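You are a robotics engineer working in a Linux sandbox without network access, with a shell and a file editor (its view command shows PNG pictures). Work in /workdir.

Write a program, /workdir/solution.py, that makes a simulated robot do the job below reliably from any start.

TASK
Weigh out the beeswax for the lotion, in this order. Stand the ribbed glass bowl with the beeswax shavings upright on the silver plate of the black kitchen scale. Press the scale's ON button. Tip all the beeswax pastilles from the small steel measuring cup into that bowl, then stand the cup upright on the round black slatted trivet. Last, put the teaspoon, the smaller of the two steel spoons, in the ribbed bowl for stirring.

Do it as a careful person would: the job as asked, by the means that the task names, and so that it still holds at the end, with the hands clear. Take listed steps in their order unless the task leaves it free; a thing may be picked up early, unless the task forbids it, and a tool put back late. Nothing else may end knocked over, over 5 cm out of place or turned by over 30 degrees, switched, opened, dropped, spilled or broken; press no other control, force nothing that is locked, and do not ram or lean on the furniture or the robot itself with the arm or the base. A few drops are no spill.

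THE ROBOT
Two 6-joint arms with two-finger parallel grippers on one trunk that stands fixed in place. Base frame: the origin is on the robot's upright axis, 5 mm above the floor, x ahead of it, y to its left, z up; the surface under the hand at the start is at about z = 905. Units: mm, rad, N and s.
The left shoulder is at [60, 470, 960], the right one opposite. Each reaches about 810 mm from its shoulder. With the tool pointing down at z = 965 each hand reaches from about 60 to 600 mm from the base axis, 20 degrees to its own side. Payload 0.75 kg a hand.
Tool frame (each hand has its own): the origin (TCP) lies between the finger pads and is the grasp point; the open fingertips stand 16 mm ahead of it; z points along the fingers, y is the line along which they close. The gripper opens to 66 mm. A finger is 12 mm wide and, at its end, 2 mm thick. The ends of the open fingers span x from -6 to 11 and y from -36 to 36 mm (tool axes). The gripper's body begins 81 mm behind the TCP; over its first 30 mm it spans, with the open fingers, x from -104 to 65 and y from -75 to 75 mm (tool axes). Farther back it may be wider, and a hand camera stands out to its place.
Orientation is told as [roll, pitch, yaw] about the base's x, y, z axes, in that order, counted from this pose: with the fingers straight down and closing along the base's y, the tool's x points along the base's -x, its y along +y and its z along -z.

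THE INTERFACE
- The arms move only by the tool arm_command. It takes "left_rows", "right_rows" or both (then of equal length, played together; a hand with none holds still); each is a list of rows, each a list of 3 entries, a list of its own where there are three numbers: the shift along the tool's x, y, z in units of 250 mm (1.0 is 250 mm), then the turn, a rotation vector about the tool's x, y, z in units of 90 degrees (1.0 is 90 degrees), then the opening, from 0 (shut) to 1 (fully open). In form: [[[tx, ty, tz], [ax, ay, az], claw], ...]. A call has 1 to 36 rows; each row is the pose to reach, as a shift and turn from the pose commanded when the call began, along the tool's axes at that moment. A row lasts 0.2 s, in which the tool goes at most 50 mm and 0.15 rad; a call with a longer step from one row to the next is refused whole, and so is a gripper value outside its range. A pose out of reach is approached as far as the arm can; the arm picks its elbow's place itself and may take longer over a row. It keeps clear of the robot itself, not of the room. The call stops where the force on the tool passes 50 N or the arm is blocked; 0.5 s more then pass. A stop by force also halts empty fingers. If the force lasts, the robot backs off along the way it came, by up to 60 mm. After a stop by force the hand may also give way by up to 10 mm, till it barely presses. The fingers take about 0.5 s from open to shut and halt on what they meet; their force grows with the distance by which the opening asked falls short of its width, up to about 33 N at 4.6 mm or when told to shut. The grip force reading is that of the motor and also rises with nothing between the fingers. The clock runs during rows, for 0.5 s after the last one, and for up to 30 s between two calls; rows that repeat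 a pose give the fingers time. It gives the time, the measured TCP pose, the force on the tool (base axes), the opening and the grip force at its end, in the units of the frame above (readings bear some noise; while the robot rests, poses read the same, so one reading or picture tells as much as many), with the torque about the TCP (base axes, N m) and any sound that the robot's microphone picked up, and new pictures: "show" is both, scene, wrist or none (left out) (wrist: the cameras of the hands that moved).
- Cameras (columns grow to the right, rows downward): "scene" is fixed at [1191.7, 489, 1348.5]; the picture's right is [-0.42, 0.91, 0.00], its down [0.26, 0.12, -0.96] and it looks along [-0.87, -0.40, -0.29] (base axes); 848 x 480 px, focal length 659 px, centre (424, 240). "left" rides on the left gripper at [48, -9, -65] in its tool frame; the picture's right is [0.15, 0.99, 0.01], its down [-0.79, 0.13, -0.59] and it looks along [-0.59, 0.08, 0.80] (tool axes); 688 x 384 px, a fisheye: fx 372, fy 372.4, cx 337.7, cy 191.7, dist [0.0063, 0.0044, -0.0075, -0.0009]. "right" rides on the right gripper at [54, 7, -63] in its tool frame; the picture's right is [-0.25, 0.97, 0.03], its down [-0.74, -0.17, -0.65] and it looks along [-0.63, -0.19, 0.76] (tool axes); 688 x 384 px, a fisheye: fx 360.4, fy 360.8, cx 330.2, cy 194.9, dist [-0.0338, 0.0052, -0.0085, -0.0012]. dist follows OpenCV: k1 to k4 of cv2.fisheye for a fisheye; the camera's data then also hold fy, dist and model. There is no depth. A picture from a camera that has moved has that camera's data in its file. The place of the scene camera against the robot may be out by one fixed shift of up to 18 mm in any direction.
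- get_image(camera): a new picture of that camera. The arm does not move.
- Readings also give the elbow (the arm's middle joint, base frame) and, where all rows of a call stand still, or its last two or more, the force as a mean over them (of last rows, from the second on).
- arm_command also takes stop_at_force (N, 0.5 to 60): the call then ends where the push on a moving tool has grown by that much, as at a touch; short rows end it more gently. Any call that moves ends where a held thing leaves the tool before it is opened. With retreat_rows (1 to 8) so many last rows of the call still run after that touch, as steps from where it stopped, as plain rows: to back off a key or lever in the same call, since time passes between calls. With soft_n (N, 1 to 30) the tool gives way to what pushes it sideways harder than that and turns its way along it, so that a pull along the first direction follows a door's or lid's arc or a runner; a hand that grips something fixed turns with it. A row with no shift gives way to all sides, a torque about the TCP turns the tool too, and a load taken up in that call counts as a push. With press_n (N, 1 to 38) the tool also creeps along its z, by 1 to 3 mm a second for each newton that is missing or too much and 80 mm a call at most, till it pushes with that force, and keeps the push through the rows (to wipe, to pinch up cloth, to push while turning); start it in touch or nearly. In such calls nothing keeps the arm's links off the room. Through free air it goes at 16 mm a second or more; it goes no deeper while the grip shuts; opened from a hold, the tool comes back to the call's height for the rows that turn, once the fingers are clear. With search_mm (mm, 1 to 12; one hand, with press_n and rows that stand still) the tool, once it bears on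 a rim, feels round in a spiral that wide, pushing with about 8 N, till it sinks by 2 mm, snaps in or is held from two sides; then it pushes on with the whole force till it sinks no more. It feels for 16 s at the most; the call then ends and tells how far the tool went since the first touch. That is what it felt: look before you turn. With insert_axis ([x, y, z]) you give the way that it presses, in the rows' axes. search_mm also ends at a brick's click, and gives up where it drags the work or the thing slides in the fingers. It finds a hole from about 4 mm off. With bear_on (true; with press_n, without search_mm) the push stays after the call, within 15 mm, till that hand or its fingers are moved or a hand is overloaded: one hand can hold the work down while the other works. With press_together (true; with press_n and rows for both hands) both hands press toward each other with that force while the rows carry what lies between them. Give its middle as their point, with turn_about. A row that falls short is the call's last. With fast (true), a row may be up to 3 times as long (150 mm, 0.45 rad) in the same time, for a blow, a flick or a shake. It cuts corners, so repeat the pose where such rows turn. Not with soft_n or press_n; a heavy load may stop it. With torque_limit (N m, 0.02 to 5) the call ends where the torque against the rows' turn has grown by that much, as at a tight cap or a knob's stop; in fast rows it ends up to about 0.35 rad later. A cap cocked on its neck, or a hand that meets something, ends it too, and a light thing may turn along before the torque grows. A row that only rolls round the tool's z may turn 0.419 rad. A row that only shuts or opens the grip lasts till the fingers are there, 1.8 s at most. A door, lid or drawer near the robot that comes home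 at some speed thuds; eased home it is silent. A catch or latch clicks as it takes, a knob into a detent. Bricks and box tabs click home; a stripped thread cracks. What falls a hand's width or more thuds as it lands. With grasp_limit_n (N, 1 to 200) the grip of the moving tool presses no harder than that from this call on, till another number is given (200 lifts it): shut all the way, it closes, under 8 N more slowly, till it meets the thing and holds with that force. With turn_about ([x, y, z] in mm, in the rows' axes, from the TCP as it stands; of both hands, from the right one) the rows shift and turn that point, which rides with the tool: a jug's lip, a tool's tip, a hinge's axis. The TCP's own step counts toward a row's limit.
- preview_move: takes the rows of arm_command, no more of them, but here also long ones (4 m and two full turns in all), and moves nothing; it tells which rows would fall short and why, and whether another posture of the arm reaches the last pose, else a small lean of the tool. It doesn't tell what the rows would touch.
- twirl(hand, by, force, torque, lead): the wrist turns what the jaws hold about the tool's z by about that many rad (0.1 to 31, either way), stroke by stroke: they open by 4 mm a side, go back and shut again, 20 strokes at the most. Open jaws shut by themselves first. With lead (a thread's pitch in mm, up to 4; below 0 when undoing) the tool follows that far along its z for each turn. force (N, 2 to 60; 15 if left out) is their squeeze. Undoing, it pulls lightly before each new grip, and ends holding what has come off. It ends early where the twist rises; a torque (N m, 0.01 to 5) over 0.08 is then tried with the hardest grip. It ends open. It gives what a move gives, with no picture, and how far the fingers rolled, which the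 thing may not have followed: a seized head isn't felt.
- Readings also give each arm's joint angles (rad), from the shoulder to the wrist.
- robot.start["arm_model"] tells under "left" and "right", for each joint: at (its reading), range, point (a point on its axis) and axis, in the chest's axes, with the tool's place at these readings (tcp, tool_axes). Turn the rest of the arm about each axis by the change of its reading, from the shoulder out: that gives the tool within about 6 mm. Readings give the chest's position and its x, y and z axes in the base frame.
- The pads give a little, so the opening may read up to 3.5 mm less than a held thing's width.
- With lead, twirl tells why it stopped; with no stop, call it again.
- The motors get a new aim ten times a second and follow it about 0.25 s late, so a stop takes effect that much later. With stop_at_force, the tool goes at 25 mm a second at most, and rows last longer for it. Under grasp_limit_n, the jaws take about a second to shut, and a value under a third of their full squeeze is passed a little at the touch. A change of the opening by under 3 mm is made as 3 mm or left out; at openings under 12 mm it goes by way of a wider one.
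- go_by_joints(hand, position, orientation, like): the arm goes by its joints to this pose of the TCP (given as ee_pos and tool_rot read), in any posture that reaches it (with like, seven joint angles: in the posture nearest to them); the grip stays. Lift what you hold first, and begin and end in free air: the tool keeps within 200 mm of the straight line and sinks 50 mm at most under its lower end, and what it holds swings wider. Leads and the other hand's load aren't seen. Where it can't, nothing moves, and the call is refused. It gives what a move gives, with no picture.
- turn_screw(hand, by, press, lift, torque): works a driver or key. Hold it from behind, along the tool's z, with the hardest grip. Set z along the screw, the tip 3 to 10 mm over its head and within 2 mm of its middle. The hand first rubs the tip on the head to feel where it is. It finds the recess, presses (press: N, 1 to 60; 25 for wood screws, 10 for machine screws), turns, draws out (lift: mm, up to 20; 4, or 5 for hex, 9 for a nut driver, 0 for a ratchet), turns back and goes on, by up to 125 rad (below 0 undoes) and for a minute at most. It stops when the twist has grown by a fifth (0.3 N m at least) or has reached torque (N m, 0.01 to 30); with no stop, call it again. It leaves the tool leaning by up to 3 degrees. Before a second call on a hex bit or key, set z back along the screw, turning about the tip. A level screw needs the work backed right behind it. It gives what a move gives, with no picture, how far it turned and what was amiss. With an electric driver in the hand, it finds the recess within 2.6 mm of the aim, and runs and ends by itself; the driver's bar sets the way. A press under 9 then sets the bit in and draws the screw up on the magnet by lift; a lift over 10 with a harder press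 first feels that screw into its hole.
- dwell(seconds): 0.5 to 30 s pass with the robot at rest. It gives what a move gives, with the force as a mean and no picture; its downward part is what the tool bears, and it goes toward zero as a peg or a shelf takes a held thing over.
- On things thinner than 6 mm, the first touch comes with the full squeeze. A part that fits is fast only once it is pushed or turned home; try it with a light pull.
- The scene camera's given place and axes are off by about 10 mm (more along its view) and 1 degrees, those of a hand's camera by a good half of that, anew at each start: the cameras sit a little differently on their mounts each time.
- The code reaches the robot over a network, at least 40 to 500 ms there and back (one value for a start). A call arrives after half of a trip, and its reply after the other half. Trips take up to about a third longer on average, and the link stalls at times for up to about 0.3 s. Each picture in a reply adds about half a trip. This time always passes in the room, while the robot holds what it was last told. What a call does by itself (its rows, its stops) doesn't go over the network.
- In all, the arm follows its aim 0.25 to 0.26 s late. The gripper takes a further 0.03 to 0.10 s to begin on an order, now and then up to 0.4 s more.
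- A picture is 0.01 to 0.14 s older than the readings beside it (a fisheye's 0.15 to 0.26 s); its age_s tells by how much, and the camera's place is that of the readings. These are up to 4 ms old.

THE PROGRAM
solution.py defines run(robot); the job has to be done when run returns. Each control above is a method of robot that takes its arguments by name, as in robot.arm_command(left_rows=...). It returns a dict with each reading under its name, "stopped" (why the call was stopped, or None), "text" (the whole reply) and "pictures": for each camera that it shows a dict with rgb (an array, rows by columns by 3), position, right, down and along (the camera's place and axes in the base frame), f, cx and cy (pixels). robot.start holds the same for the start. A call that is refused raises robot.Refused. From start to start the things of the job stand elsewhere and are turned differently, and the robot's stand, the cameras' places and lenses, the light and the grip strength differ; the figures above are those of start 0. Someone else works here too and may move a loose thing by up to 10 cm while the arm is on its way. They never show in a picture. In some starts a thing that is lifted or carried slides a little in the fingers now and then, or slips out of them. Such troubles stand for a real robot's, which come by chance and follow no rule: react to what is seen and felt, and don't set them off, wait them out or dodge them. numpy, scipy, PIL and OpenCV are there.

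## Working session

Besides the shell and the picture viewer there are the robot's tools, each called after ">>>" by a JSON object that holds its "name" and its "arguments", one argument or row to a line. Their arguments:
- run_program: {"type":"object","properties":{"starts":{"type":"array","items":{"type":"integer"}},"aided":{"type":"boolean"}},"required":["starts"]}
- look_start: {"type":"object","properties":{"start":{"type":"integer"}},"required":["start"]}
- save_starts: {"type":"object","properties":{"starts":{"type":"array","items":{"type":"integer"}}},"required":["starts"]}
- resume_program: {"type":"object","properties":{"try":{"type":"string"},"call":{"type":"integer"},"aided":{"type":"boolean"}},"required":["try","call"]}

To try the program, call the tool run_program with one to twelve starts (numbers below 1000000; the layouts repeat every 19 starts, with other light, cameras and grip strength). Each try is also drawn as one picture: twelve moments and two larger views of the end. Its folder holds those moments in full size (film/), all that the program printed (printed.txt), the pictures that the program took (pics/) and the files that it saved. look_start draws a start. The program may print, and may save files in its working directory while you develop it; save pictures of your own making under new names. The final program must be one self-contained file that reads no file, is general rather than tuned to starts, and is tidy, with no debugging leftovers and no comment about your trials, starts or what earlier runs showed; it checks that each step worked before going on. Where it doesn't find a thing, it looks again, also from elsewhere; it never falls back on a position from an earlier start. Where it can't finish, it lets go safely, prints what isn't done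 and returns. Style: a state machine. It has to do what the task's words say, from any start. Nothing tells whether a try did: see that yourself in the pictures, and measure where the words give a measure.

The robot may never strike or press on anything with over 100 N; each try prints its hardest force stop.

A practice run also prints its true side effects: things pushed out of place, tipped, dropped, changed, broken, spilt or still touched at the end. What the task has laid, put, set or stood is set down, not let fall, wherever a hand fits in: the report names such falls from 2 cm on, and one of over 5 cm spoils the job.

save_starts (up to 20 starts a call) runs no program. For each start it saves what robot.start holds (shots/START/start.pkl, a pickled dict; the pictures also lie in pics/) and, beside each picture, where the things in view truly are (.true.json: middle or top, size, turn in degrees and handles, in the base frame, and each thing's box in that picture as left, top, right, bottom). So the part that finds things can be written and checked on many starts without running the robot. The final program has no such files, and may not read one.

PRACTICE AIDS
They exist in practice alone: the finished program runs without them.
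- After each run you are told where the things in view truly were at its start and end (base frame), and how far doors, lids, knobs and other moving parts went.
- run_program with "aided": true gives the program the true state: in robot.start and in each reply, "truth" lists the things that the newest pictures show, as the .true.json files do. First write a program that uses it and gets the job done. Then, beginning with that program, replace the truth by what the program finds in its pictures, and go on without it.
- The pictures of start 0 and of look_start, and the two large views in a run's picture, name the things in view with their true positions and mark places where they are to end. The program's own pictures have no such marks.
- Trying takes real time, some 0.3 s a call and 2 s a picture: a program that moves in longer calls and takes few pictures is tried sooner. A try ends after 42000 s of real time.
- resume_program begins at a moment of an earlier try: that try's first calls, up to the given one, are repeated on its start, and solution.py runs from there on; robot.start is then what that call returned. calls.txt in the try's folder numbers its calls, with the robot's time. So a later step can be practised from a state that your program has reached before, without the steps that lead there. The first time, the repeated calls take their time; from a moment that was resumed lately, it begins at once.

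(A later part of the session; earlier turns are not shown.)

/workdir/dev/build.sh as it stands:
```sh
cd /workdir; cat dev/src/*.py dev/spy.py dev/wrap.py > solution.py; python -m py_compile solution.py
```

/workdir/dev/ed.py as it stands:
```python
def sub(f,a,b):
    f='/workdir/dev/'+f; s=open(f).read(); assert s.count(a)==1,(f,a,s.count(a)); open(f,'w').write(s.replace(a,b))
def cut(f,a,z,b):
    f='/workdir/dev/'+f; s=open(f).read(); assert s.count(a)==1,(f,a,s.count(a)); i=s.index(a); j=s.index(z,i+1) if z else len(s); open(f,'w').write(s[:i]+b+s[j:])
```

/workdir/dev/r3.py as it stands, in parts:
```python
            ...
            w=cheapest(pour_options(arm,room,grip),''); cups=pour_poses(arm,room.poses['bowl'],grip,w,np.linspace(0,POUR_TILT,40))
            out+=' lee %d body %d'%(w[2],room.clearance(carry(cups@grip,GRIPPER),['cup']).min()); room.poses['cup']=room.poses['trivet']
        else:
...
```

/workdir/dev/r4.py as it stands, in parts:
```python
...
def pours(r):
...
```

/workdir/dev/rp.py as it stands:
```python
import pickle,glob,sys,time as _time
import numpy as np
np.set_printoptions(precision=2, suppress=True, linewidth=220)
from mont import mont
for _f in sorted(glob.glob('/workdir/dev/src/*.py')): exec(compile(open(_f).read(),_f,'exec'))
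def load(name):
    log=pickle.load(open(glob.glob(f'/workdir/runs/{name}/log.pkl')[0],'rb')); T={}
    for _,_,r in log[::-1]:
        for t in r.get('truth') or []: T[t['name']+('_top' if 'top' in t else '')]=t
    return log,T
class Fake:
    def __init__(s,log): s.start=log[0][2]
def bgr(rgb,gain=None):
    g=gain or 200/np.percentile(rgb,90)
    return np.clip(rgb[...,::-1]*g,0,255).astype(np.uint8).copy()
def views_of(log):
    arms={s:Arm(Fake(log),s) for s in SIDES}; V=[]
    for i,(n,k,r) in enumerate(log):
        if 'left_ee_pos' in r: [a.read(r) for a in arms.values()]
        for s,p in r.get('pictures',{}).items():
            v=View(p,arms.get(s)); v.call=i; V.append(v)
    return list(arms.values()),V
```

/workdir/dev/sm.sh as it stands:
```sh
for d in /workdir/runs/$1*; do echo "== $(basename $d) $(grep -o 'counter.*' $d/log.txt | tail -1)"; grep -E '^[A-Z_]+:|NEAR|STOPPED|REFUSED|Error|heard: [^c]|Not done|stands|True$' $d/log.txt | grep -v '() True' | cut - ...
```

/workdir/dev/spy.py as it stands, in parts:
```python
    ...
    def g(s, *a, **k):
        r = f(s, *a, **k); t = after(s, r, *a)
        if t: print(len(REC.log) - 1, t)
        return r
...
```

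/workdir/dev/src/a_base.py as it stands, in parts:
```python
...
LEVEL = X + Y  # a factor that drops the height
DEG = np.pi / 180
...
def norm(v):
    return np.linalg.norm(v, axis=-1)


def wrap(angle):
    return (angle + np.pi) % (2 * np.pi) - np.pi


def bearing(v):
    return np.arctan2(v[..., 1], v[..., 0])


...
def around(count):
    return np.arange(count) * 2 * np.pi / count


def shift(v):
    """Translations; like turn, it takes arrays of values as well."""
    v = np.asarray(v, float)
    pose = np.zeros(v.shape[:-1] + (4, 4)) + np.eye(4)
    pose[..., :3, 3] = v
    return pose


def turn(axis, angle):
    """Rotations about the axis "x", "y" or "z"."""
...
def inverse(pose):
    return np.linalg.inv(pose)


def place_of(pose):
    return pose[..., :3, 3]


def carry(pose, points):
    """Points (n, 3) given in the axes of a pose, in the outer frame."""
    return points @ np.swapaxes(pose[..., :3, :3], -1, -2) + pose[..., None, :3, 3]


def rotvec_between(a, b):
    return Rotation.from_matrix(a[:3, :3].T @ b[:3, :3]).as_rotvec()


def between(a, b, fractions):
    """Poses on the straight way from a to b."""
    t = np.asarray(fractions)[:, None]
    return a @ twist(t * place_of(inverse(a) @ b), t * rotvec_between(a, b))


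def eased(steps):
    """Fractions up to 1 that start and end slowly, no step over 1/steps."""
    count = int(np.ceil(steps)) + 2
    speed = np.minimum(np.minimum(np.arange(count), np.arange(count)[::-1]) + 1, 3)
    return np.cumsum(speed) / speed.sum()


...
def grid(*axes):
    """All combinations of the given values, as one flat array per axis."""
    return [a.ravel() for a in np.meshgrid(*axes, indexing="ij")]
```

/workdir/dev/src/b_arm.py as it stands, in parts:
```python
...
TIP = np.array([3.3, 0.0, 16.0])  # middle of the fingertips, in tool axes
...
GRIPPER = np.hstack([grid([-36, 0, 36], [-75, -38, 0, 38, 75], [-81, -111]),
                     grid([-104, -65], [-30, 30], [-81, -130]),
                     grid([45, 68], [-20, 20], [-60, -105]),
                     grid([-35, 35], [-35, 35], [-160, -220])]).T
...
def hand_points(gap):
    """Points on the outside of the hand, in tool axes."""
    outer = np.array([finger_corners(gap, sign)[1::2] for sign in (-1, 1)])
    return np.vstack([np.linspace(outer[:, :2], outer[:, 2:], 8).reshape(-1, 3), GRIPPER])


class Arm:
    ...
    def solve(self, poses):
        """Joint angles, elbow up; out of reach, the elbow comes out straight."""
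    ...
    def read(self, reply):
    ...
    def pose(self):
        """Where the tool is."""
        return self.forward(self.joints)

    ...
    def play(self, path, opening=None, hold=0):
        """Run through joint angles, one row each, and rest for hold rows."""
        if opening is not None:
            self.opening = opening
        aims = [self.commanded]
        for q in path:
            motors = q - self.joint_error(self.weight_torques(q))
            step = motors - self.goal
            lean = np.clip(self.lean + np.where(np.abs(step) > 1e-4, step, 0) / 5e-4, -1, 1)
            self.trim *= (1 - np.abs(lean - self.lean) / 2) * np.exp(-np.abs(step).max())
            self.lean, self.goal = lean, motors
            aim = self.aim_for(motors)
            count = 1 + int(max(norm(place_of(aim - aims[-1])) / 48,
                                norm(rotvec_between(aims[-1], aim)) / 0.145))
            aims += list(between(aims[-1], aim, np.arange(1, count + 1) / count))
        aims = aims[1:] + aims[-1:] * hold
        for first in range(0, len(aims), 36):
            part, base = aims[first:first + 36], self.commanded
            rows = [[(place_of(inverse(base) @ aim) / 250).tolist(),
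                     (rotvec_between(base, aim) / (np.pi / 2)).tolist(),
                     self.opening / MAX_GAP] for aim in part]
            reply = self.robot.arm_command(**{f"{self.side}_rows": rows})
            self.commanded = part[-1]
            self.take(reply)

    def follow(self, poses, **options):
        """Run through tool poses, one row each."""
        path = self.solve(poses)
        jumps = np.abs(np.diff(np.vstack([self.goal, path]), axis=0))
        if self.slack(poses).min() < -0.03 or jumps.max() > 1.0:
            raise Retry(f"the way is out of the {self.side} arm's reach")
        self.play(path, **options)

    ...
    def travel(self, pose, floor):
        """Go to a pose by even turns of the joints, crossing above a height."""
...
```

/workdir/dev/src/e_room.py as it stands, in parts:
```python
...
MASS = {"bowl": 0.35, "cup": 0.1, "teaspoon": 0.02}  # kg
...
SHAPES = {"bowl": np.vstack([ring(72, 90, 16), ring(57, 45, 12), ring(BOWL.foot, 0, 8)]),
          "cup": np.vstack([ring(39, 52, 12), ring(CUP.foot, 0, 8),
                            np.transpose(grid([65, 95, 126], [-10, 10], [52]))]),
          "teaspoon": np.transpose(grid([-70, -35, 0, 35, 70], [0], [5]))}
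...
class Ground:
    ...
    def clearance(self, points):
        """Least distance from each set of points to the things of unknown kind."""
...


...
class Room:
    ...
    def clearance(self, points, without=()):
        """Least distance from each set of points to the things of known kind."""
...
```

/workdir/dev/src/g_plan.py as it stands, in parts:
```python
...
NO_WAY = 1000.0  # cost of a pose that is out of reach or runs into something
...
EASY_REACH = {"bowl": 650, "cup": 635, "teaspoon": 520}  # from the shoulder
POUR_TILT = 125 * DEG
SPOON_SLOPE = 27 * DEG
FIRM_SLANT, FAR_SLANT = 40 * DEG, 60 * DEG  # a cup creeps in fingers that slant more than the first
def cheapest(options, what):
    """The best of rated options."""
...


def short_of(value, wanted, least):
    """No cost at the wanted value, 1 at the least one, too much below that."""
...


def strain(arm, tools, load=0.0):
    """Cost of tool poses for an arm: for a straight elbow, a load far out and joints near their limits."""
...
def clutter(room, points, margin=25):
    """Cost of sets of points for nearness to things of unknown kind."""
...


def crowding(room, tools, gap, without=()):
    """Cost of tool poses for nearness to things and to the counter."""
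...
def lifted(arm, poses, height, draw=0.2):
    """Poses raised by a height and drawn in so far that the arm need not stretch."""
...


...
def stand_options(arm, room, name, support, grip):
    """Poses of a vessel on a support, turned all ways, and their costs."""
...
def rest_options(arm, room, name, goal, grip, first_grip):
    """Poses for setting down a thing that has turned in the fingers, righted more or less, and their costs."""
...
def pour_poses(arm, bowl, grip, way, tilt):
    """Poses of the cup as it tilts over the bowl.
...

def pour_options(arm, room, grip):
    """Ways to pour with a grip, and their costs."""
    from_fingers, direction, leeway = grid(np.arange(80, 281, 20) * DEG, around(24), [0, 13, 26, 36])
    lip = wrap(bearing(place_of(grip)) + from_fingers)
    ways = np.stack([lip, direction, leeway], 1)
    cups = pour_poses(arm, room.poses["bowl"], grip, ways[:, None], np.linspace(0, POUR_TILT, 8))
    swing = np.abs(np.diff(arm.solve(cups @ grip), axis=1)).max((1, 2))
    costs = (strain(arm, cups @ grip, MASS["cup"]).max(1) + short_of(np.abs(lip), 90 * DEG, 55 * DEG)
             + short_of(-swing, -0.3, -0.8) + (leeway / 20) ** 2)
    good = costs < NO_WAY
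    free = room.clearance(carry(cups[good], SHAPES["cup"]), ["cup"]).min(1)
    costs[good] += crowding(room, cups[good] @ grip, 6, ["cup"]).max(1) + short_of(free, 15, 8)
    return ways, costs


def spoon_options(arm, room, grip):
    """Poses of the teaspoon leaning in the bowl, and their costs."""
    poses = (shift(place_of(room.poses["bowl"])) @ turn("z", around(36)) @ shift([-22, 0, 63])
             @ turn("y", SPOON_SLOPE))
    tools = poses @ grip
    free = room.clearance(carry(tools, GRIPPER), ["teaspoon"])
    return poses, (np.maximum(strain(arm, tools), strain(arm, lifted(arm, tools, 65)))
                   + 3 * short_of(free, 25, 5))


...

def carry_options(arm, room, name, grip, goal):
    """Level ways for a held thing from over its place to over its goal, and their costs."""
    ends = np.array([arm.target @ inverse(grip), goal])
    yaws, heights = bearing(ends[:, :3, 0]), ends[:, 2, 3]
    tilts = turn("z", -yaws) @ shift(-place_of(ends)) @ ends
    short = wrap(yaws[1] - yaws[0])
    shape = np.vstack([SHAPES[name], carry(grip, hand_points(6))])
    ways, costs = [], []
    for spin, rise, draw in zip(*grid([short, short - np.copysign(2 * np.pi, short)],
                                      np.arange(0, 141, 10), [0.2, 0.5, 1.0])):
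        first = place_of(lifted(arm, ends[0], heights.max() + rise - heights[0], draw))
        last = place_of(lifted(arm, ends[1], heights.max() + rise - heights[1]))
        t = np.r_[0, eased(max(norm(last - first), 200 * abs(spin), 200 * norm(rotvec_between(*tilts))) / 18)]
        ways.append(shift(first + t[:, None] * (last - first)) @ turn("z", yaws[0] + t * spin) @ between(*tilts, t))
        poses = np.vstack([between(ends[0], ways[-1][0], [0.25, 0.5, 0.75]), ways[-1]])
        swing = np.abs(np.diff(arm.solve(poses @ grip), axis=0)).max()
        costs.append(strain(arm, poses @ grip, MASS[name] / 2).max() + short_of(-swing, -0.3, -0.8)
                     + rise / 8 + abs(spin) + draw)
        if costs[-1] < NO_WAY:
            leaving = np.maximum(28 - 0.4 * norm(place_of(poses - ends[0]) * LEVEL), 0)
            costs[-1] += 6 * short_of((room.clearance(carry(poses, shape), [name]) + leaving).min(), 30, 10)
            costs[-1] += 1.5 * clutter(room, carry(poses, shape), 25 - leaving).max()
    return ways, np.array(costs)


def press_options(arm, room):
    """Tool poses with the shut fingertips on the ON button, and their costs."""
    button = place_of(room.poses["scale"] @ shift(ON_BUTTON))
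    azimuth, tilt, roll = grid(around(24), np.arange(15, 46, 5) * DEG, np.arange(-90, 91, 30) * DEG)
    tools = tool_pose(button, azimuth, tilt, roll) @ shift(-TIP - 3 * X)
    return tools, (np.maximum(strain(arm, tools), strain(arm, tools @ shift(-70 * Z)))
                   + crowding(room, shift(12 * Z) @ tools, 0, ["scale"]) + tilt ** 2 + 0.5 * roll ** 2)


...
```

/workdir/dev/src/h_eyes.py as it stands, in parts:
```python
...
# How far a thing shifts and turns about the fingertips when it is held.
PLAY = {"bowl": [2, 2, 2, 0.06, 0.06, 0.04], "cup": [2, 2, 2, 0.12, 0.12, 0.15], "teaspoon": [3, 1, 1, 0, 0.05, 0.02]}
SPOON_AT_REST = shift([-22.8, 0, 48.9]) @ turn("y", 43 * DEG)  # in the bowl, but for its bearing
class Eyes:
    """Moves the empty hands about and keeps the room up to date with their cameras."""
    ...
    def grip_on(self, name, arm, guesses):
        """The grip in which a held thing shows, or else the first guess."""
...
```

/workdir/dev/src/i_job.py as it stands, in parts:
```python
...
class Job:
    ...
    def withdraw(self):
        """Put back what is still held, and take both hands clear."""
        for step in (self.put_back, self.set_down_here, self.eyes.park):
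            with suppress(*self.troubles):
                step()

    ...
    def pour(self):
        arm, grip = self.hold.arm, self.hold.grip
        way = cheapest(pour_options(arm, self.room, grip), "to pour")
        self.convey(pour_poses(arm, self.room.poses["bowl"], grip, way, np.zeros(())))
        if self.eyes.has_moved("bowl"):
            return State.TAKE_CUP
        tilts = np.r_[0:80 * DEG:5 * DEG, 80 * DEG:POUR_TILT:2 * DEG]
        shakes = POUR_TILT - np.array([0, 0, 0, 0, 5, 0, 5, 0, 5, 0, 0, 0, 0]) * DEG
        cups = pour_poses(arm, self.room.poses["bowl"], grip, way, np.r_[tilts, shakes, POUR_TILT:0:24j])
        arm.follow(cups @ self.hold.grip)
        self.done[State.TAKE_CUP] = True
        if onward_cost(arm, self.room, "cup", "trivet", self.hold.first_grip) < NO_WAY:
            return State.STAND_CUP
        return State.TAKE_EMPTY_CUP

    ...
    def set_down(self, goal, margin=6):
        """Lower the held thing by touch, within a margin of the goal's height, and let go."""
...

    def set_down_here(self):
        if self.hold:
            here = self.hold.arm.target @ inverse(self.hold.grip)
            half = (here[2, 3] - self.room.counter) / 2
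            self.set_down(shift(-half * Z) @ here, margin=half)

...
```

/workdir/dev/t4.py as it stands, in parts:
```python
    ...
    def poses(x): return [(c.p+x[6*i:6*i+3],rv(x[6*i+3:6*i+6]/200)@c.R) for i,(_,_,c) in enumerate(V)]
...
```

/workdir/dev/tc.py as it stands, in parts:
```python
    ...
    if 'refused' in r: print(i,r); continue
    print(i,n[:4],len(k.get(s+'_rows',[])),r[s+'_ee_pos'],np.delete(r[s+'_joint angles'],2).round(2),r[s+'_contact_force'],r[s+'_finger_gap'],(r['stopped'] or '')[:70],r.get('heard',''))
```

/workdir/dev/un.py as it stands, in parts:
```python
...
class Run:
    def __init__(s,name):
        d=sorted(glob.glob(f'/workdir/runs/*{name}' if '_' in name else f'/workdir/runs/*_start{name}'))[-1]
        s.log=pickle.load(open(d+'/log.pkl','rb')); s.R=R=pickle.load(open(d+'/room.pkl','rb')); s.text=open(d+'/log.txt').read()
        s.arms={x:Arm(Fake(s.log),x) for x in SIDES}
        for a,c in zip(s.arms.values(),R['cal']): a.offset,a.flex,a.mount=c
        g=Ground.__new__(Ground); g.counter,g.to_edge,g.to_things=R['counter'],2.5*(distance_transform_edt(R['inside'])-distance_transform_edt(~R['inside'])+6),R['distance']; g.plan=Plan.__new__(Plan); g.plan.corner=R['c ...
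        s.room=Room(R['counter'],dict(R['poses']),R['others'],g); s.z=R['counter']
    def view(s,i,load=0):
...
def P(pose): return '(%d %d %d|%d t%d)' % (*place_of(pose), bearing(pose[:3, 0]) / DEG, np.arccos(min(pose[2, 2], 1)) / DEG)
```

```bash
cd /workdir/dev; cat > r5.py <<'E'
from r4 import *
for name,call in (('020_start23',177),('020_start24',218),('020_start27',172)):
    r=Run(name); i,arm,g0,bowl=next(pours(r)); room=r.room; origin=room.poses['cup']; room.poses['bowl']=bowl
    v=r.view(call,.1); e=Eyes(None,[],room); e.snap=lambda a:v; g=e.grip_on('cup',arm,(g0,g0)); arm.goal=arm.motors
    room.poses['cup']=arm.pose@inverse(g); q=arm.solve(arm.target)
    print(name,P(room.poses['cup']),'q',q,'strain',strain(arm,arm.target,.05))
    goal=origin if '27' in name else cheapest(stand_options(arm,room,'cup','trivet',g0),'')
    goal=shift(14*Z)@cheapest(rest_options(arm,room,'cup',goal,g,g0),''); print('  goal',P(goal),arm.solve(goal@g),strain(arm,goal@g,.05))
    t=time.time(); w,c=carry_options(arm,room,'cup',g,goal); k=c.argmin(); print('  ',c[k].round(1),round(time.time()-t,1),P(w[k][0]),P(w[k][len(w[k])//2]),P(w[k][-1]),strain(arm,w[k]@g,.05).round()[::2],room.clearance(carry(w[k],SHAPES['cup']),['cup']).round()[::2])
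E
python r5.py
```

```text
020_start23 (360 423 1056|56 t11) q [ 0.07  0.27  1.31 -0.59  2.15  2.09] strain 1001.2655232538797
  goal (431 160 951|83 t0) [-0.45  0.45  1.28 -0.63  1.32  1.43] 0.06101335195795158
   1001.9 0.0 (360 423 1056|56 t11) (389 290 1056|70 t5) (415 174 1056|83 t0) [1001.    1.    0.    0.    0.    0.    0.    0.    0.] [21. 22. 23. 24. 24. 25. 26. 55. 80.]
020_start24 (450 -207 1040|-12 t14) q [ 0.32  0.31  1.18  0.57  1.76 -1.93] strain 0.11126384776848038
  goal (410 80 950|-66 t13) [ 1.01  0.67  0.88  0.15  1.06 -0.4 ] 0.5987916023645323
   3004.2 0.0 (450 -207 1040|-12 t14) (425 -70 1040|-39 t14) (400 65 1040|-66 t13) [   0.    0.    0.    0.    0.    0.    0.    0.    1. 3003.] [15. 13. 13. 13. 13. 13. 38. 44. 44. 44.]
020_start27 (440 -165 1035|45 t0) q [ 0.44  0.28  1.25  0.52  1.28 -0.94] strain 0.02636949215717317
  goal (638 -123 915|4 t1) [ 0.45  0.88  0.64  0.17  1.03 -0.2 ] 2.637665069114306
   3011.0 0.0 (440 -165 1035|45 t0) (537 -149 1035|23 t1) (618 -136 1035|4 t1) [   0.    0.    0.    0.    1. 3003. 3010.] [25. 25. 25. 25. 25. 25. 43.]
```

```bash
cd /workdir/dev; python - <<'E'
from ed import *
f='src/g_plan.py'
cut(f,'def carry_options','def press_options','''def carry_options(arm, room, name, grip, goal):
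    """Level ways for a held thing from over its place to over its goal, and their costs."""
    ends = np.array([arm.target @ inverse(grip), goal])
    yaws, heights = bearing(ends[:, :3, 0]), ends[:, 2, 3]
    tilts = turn("z", -yaws) @ shift(-place_of(ends)) @ ends
    short = wrap(yaws[1] - yaws[0])
    shape = np.vstack([SHAPES[name], carry(grip, hand_points(6))])
    ways, costs = [], []
    for spin, rise, *draws in zip(*grid([short, short - np.copysign(2 * np.pi, short)],
                                        np.arange(0, 141, 10), DRAWS, DRAWS)):
        first, last = (place_of(lifted(arm, end, heights.max() + rise - end[2, 3], draw))
                       for end, draw in zip(ends, draws))
        t = np.r_[0, eased(max(norm(last - first), 200 * abs(spin), 200 * norm(rotvec_between(*tilts))) / 18)]
        way = shift(first + t[:, None] * (last - first)) @ turn("z", yaws[0] + t * spin) @ between(*tilts, t)
        poses = np.vstack([between(ends[0], way[0], np.arange(4) / 4), way,
                           between(way[-1], ends[1], np.arange(4) / 4)])
        swing = np.abs(np.diff(arm.solve(poses @ grip), axis=0)).max()
        strains = strain(arm, poses @ grip, MASS[name] / 2)
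        cost = strains.max() - strains[0] + short_of(-swing, -0.3, -0.8) + rise / 8 + abs(spin) + sum(draws)
        if cost < NO_WAY:
            at_end = np.maximum(28 - 0.4 * norm(place_of(poses[:, None] - ends) * LEVEL), 0) @ [1, 0.5]
            cost += 6 * short_of((room.clearance(carry(poses, shape), [name]) + at_end).min(), 30, 10)
            cost += 1.5 * clutter(room, carry(poses, shape), 25 - at_end).max()
        ways.append(way)
        costs.append(cost)
    return ways, np.array(costs)


''')
sub(f,'POUR_TILT = 125 * DEG\n','''DRAWS = (0.2, 0.5, 1.0)  # how far a thing may be drawn toward the shoulder for each mm of lift
LEEWAYS = np.array([0, 12, 24, 36])  # see pour_poses
POUR_TILT = 125 * DEG
''')
cut(f,'def pour_options','def spoon_options','''def pour_options(arm, room, grip, like=None):
    """Ways to pour with a grip, and their costs; those like a given way differ in their leeway alone."""
    fingertips = bearing(place_of(grip @ shift(TIP)))
    if like is None:
        lip, direction, leeway = grid(wrap(fingertips + np.arange(84, 277, 16) * DEG), around(24), LEEWAYS)
    else:
        lip, direction, leeway = grid(like[0], like[1], np.arange(0, LEEWAYS[-1] + 5, 4))
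    ways = np.stack([lip, direction, leeway], 1)
    cups = pour_poses(arm, room.poses["bowl"], grip, ways[:, None], np.linspace(0, POUR_TILT, 8))
    swing = np.abs(np.diff(arm.solve(cups @ grip), axis=1)).max((1, 2))
    costs = (strain(arm, cups @ grip, MASS["cup"]).max(1) + short_of(-swing, -0.3, -0.8) + (leeway / 20) ** 2
             + short_of(np.abs(lip), 90 * DEG, 55 * DEG)  # neither the handle nor the inner finger
             + 2 * short_of(np.abs(wrap(lip - fingertips)), 105 * DEG, 70 * DEG))  # may hold pastilles back
    good = costs < NO_WAY
    cup_free, body_free = (room.clearance(carry(cups[good], shape), ["cup"]).min(1)
                           for shape in (SHAPES["cup"], carry(grip, GRIPPER)))
    costs[good] += (crowding(room, cups[good] @ grip, 6, ["cup"]).max(1)
                    + short_of(cup_free, 15, 8) + 4 * short_of(body_free, 26, 10))
    return ways, costs


''')
f='src/i_job.py'
sub(f,'''        tilts = np.r_[0:80''','''        grip = self.hold.grip
        way = cheapest(pour_options(arm, self.room, grip, way), "to pour")
        tilts = np.r_[0:80''')
sub(f,'arm.follow(cups @ self.hold.grip)','arm.follow(cups @ grip)')
sub(f,'for step in (self.put_back, self.set_down_here, self.eyes.park):','for step in (self.put_back, self.swing_back, self.set_down_here, self.eyes.park):')
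sub(f,'''    def set_down_here(self):''','''    def swing_back(self):
        """Put a thing back where there is no level way for it."""
        if self.hold:
            hold = self.hold
            hold.arm.travel(lifted(hold.arm, hold.origin, 25) @ hold.first_grip, self.room.counter + 170)
            self.set_down(hold.origin @ hold.first_grip @ inverse(hold.grip), margin=14)

    def set_down_here(self):''')
sub('src/h_eyes.py','0.12, 0.12, 0.15]','0.12, 0.12, 0.09]')
sub('r3.py',"out+=' lee %d body %d'%(w[2],","out+=' tip %d lee %d body %d'%(wrap(w[0]-bearing(place_of(grip@shift(TIP))))/DEG,w[2],")
open('spy.py','a').write('''_pp = pour_options
def pour_options(arm, room, grip, like=None):
    w, c = _pp(arm, room, grip, like)
    if like is not None: print(len(REC.log), '  pourway tip %d lee %d (was %d) c%.1f' % (wrap(like[0] - bearing(place_of(grip @ shift(TIP)))) / DEG, w[c.argmin()][2], like[2], c.min()))
    return w, c
''')
sub('sm.sh','grasp|is_under','pourway|grasp|is_under')
E
python r5.py | grep -A0 '^   ' | cut -c1-90;  time python r3.py '0[12][80]' 0 | cut -d'|' -f1,2 & python r3.py '0[12][80]' 1 | cut -d'|' -f1,2 >/tmp/o; wait; cat /tmp/o; grep -h -A4 'release bowl' ../runs/020*/log.txt | grep -E 'release|see bowl' | sed -E 's/(see bowl [a-z0-9]+ [^)]*\)).*/\1/' | paste - - | sed 's/  */ /g'
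```

```text
   1.5 0.2 (360 423 1055|57 t10) (390 290 1055|70 t5) (415 174 1055|83 t0) [1001.    1.   
--
   4.2 0.2 (448 -208 1050|-12 t14) (414 -76 1050|-41 t14) (383 38 1050|-66 t13) [0. 0. 0. 
--
   3.7 0.2 (439 -166 1035|46 t0) (521 -160 1035|24 t0) (587 -154 1035|6 t0) [0. 0. 0. 0. 0
018_start20 | cup c1000.0 relay 6.0 -> c3.6 tip -148 lee 24 body 21 
018_start22 | cup c6.0 tip -99 lee 12 body 26 
018_start34 | cup c4.8 tip -147 lee 24 body 21 
020_start20 | cup c1000.0 relay 6.0 -> c3.6 tip -148 lee 24 body 21 
020_start23 | cup c5.1 tip -99 lee 12 body 26 
020_start25 | cup c1000.0 relay 5.7 -> c1.8 tip -99 lee 12 body 22 
020_start34 | cup c4.5 tip -147 lee 24 body 21 
018_start21 | cup c1000.0 relay 4.8 -> c2.2 tip 99 lee 12 body 22 
018_start26 | cup c4.0 tip 148 lee 24 body 21 
018_start35 | cup c3.9 tip 148 lee 24 body 21 
020_start21 | cup c1000.0 relay 4.9 -> c2.2 tip 99 lee 12 body 22 
020_start24 | cup c1000.0 relay 6.0 -> c3.2 tip -116 lee 12 body 20 
020_start27 | cup c8.7 relay 7.5 tip 131 lee 24 body 26 
117 release bowl seen (451 4 934|33 t1) first (453 -1 935|31 t3)	122 see bowl r1 0.60(451 3 933|-2 t0)
103 release bowl seen (498 -46 919|-2 t0) first (506 -47 924|-1 t6)	109 see bowl l1 0.51(499 -45 920|-1 t0)
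116 see bowl l1 0.60(499 -45 920|0 t0)	145 release bowl seen (441 312 939|6 t1) first (441 312 939|6 t1)
150 see bowl l1 0.59(444 311 939|0 t0)	109 release bowl seen (401 369 937|1 t1) first (396 365 946|0 t7)
114 see bowl l1 0.54(404 367 938|-1 t0)	110 release bowl seen (478 -154 928|0 t0) first (481 -150 931|0 t5)
115 see bowl r1 0.60(479 -148 929|0 t0)	111 release bowl seen (396 344 919|10 t1) first (383 341 925|3 t6)
116 see bowl l1 0.64(384 346 921|0 t0)	110 release bowl seen (471 -97 920|0 t0) first (469 -102 926|-2 t3)
115 see bowl r1 0.63(471 -97 920|1 t0)	112 release bowl seen (415 34 925|33 t0) first (419 37 928|31 t6)
117 see bowl r1 0.59(414 37 928|-2 t0)	
real	0m32.795s
user	0m32.406s
sys	0m0.267s
```

```bash
cd /workdir/dev; cat > r6.py <<'E'
from un import *
import re
name=sys.argv[1]; PL=eval(sys.argv[2]); tot=[]
for d in sorted(glob.glob('/workdir/runs/0[12][0678]*/log.pkl')):
    if not os.path.exists(d.replace('log.pkl','room.pkl')): continue
    r=Run(d.split('/')[-2]); held=None; g=None
    for l in r.text.splitlines():
        m=re.match(r'(\d+) +see %s [lr]1 [\d.]+\((-?\d+) (-?\d+) (\d+)\|(-?\d+)'%name,l)
        if m:
            pose=shift([float(m[k])+.5*np.sign(float(m[k])) for k in (2,3,4)])@turn('z',float(m[5])*DEG)
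            if held and int(m[1])-held<30:
                c=next(c for c in range(held,int(m[1])) if r.log[c][0]=='arm_command' and r.log[c][2][arm.side+'_finger_gap']>gap+3)-1
                v=r.view(held,MASS[name]); e=Eyes(None,[],r.room); e.snap=lambda a:v; out=[]
                gs=[g]
                for p in PL: PLAY[name]=p; gs.append(e.grip_on(name,arm,(g,g)))
                arm.read(r.log[c][2]); err=[norm(place_of(arm.pose@inverse(x)-pose)[:2]) for x in gs]; tot.append(err)
                if max(err)>6: print(d.split('/')[-2],held,'slant %d'%(np.arccos(-g[2,2])/DEG),np.round(err))
            held=None; g=None
        m=re.match(r'(\d+) +held %s gap ([\d.]+)'%name,l)
        if m:
            held=int(m[1]); gap=float(m[2]); arm=r.arms[r.log[held][1]['camera']]
            if g is None: arm.load=0; arm.read(r.log[held-3][2]); g=inverse(pose)@arm.pose
print(name,len(tot),np.sqrt(np.mean(np.square(tot),0)),np.max(tot,0))
E
sed -i '1a import os' r6.py
python r6.py bowl '[[2,2,2,.06,.06,.04],[1.5,1.5,2,.06,.06,.015],[1,1,2,.05,.05,.005]]' > /tmp/o & python r6.py cup '[[2,2,2,.12,.12,.15],[2,2,2,.12,.12,.09],[2,2,2,.12,.12,.04]]'; wait; cat /tmp/o
```

```text
016_start19 169 slant 50 [17.  4.  2.  2.]
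017_start35 266 slant 34 [6. 2. 2. 2.]
017_start37 172 slant 45 [3. 6. 5. 6.]
018_start26 196 slant 34 [8. 3. 3. 3.]
018_start35 180 slant 34 [8. 4. 4. 4.]
020_start21 204 slant 55 [7. 5. 5. 5.]
020_start21 257 slant 34 [8. 3. 3. 3.]
020_start24 169 slant 50 [9. 5. 6. 7.]
020_start24 227 slant 34 [11.  3.  4.  3.]
020_start24 295 slant 35 [ 3. 13. 13. 14.]
020_start24 364 slant 34 [11. 18. 18. 19.]
020_start24 428 slant 35 [121. 122. 122. 123.]
020_start34 194 slant 34 [6. 4. 6. 6.]
cup 25 [25.15 24.97 25.04 25.27] [121.   121.64 121.85 122.57]
017_start36 98 slant 14 [3. 3. 5. 7.]
018_start20 295 slant 28 [7. 7. 7. 8.]
018_start21 92 slant 29 [6. 3. 3. 7.]
018_start21 134 slant 41 [ 3. 18.  3.  3.]
018_start22 98 slant 33 [8. 8. 8. 8.]
018_start34 101 slant 24 [8. 4. 3. 2.]
020_start21 93 slant 24 [6. 1. 1. 1.]
020_start23 101 slant 37 [9. 6. 6. 7.]
020_start25 101 slant 42 [6. 7. 6. 6.]
020_start27 101 slant 17 [4. 2. 6. 7.]
bowl 22 [4.98 5.43 4.18 4.85] [ 8.8  17.7   7.81  8.36]
```

```bash
cd /workdir/dev; python - <<'E'
from ed import *
sub('src/h_eyes.py','''PLAY = {"bowl": [2, 2, 2, 0.06, 0.06, 0.04], "cup": [2, 2, 2, 0.12, 0.12, 0.09], "teaspoon": [3, 1, 1, 0, 0.05, 0.02]}''','''PLAY = {"bowl": [1.5, 1.5, 2, 0.06, 0.06, 0.015],
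        "cup": [2, 2, 2, 0.12, 0.12, 0.09],
        "teaspoon": [3, 1, 1, 0, 0.05, 0.02]}''')
E
sh build.sh
```

```text
(no output)
```

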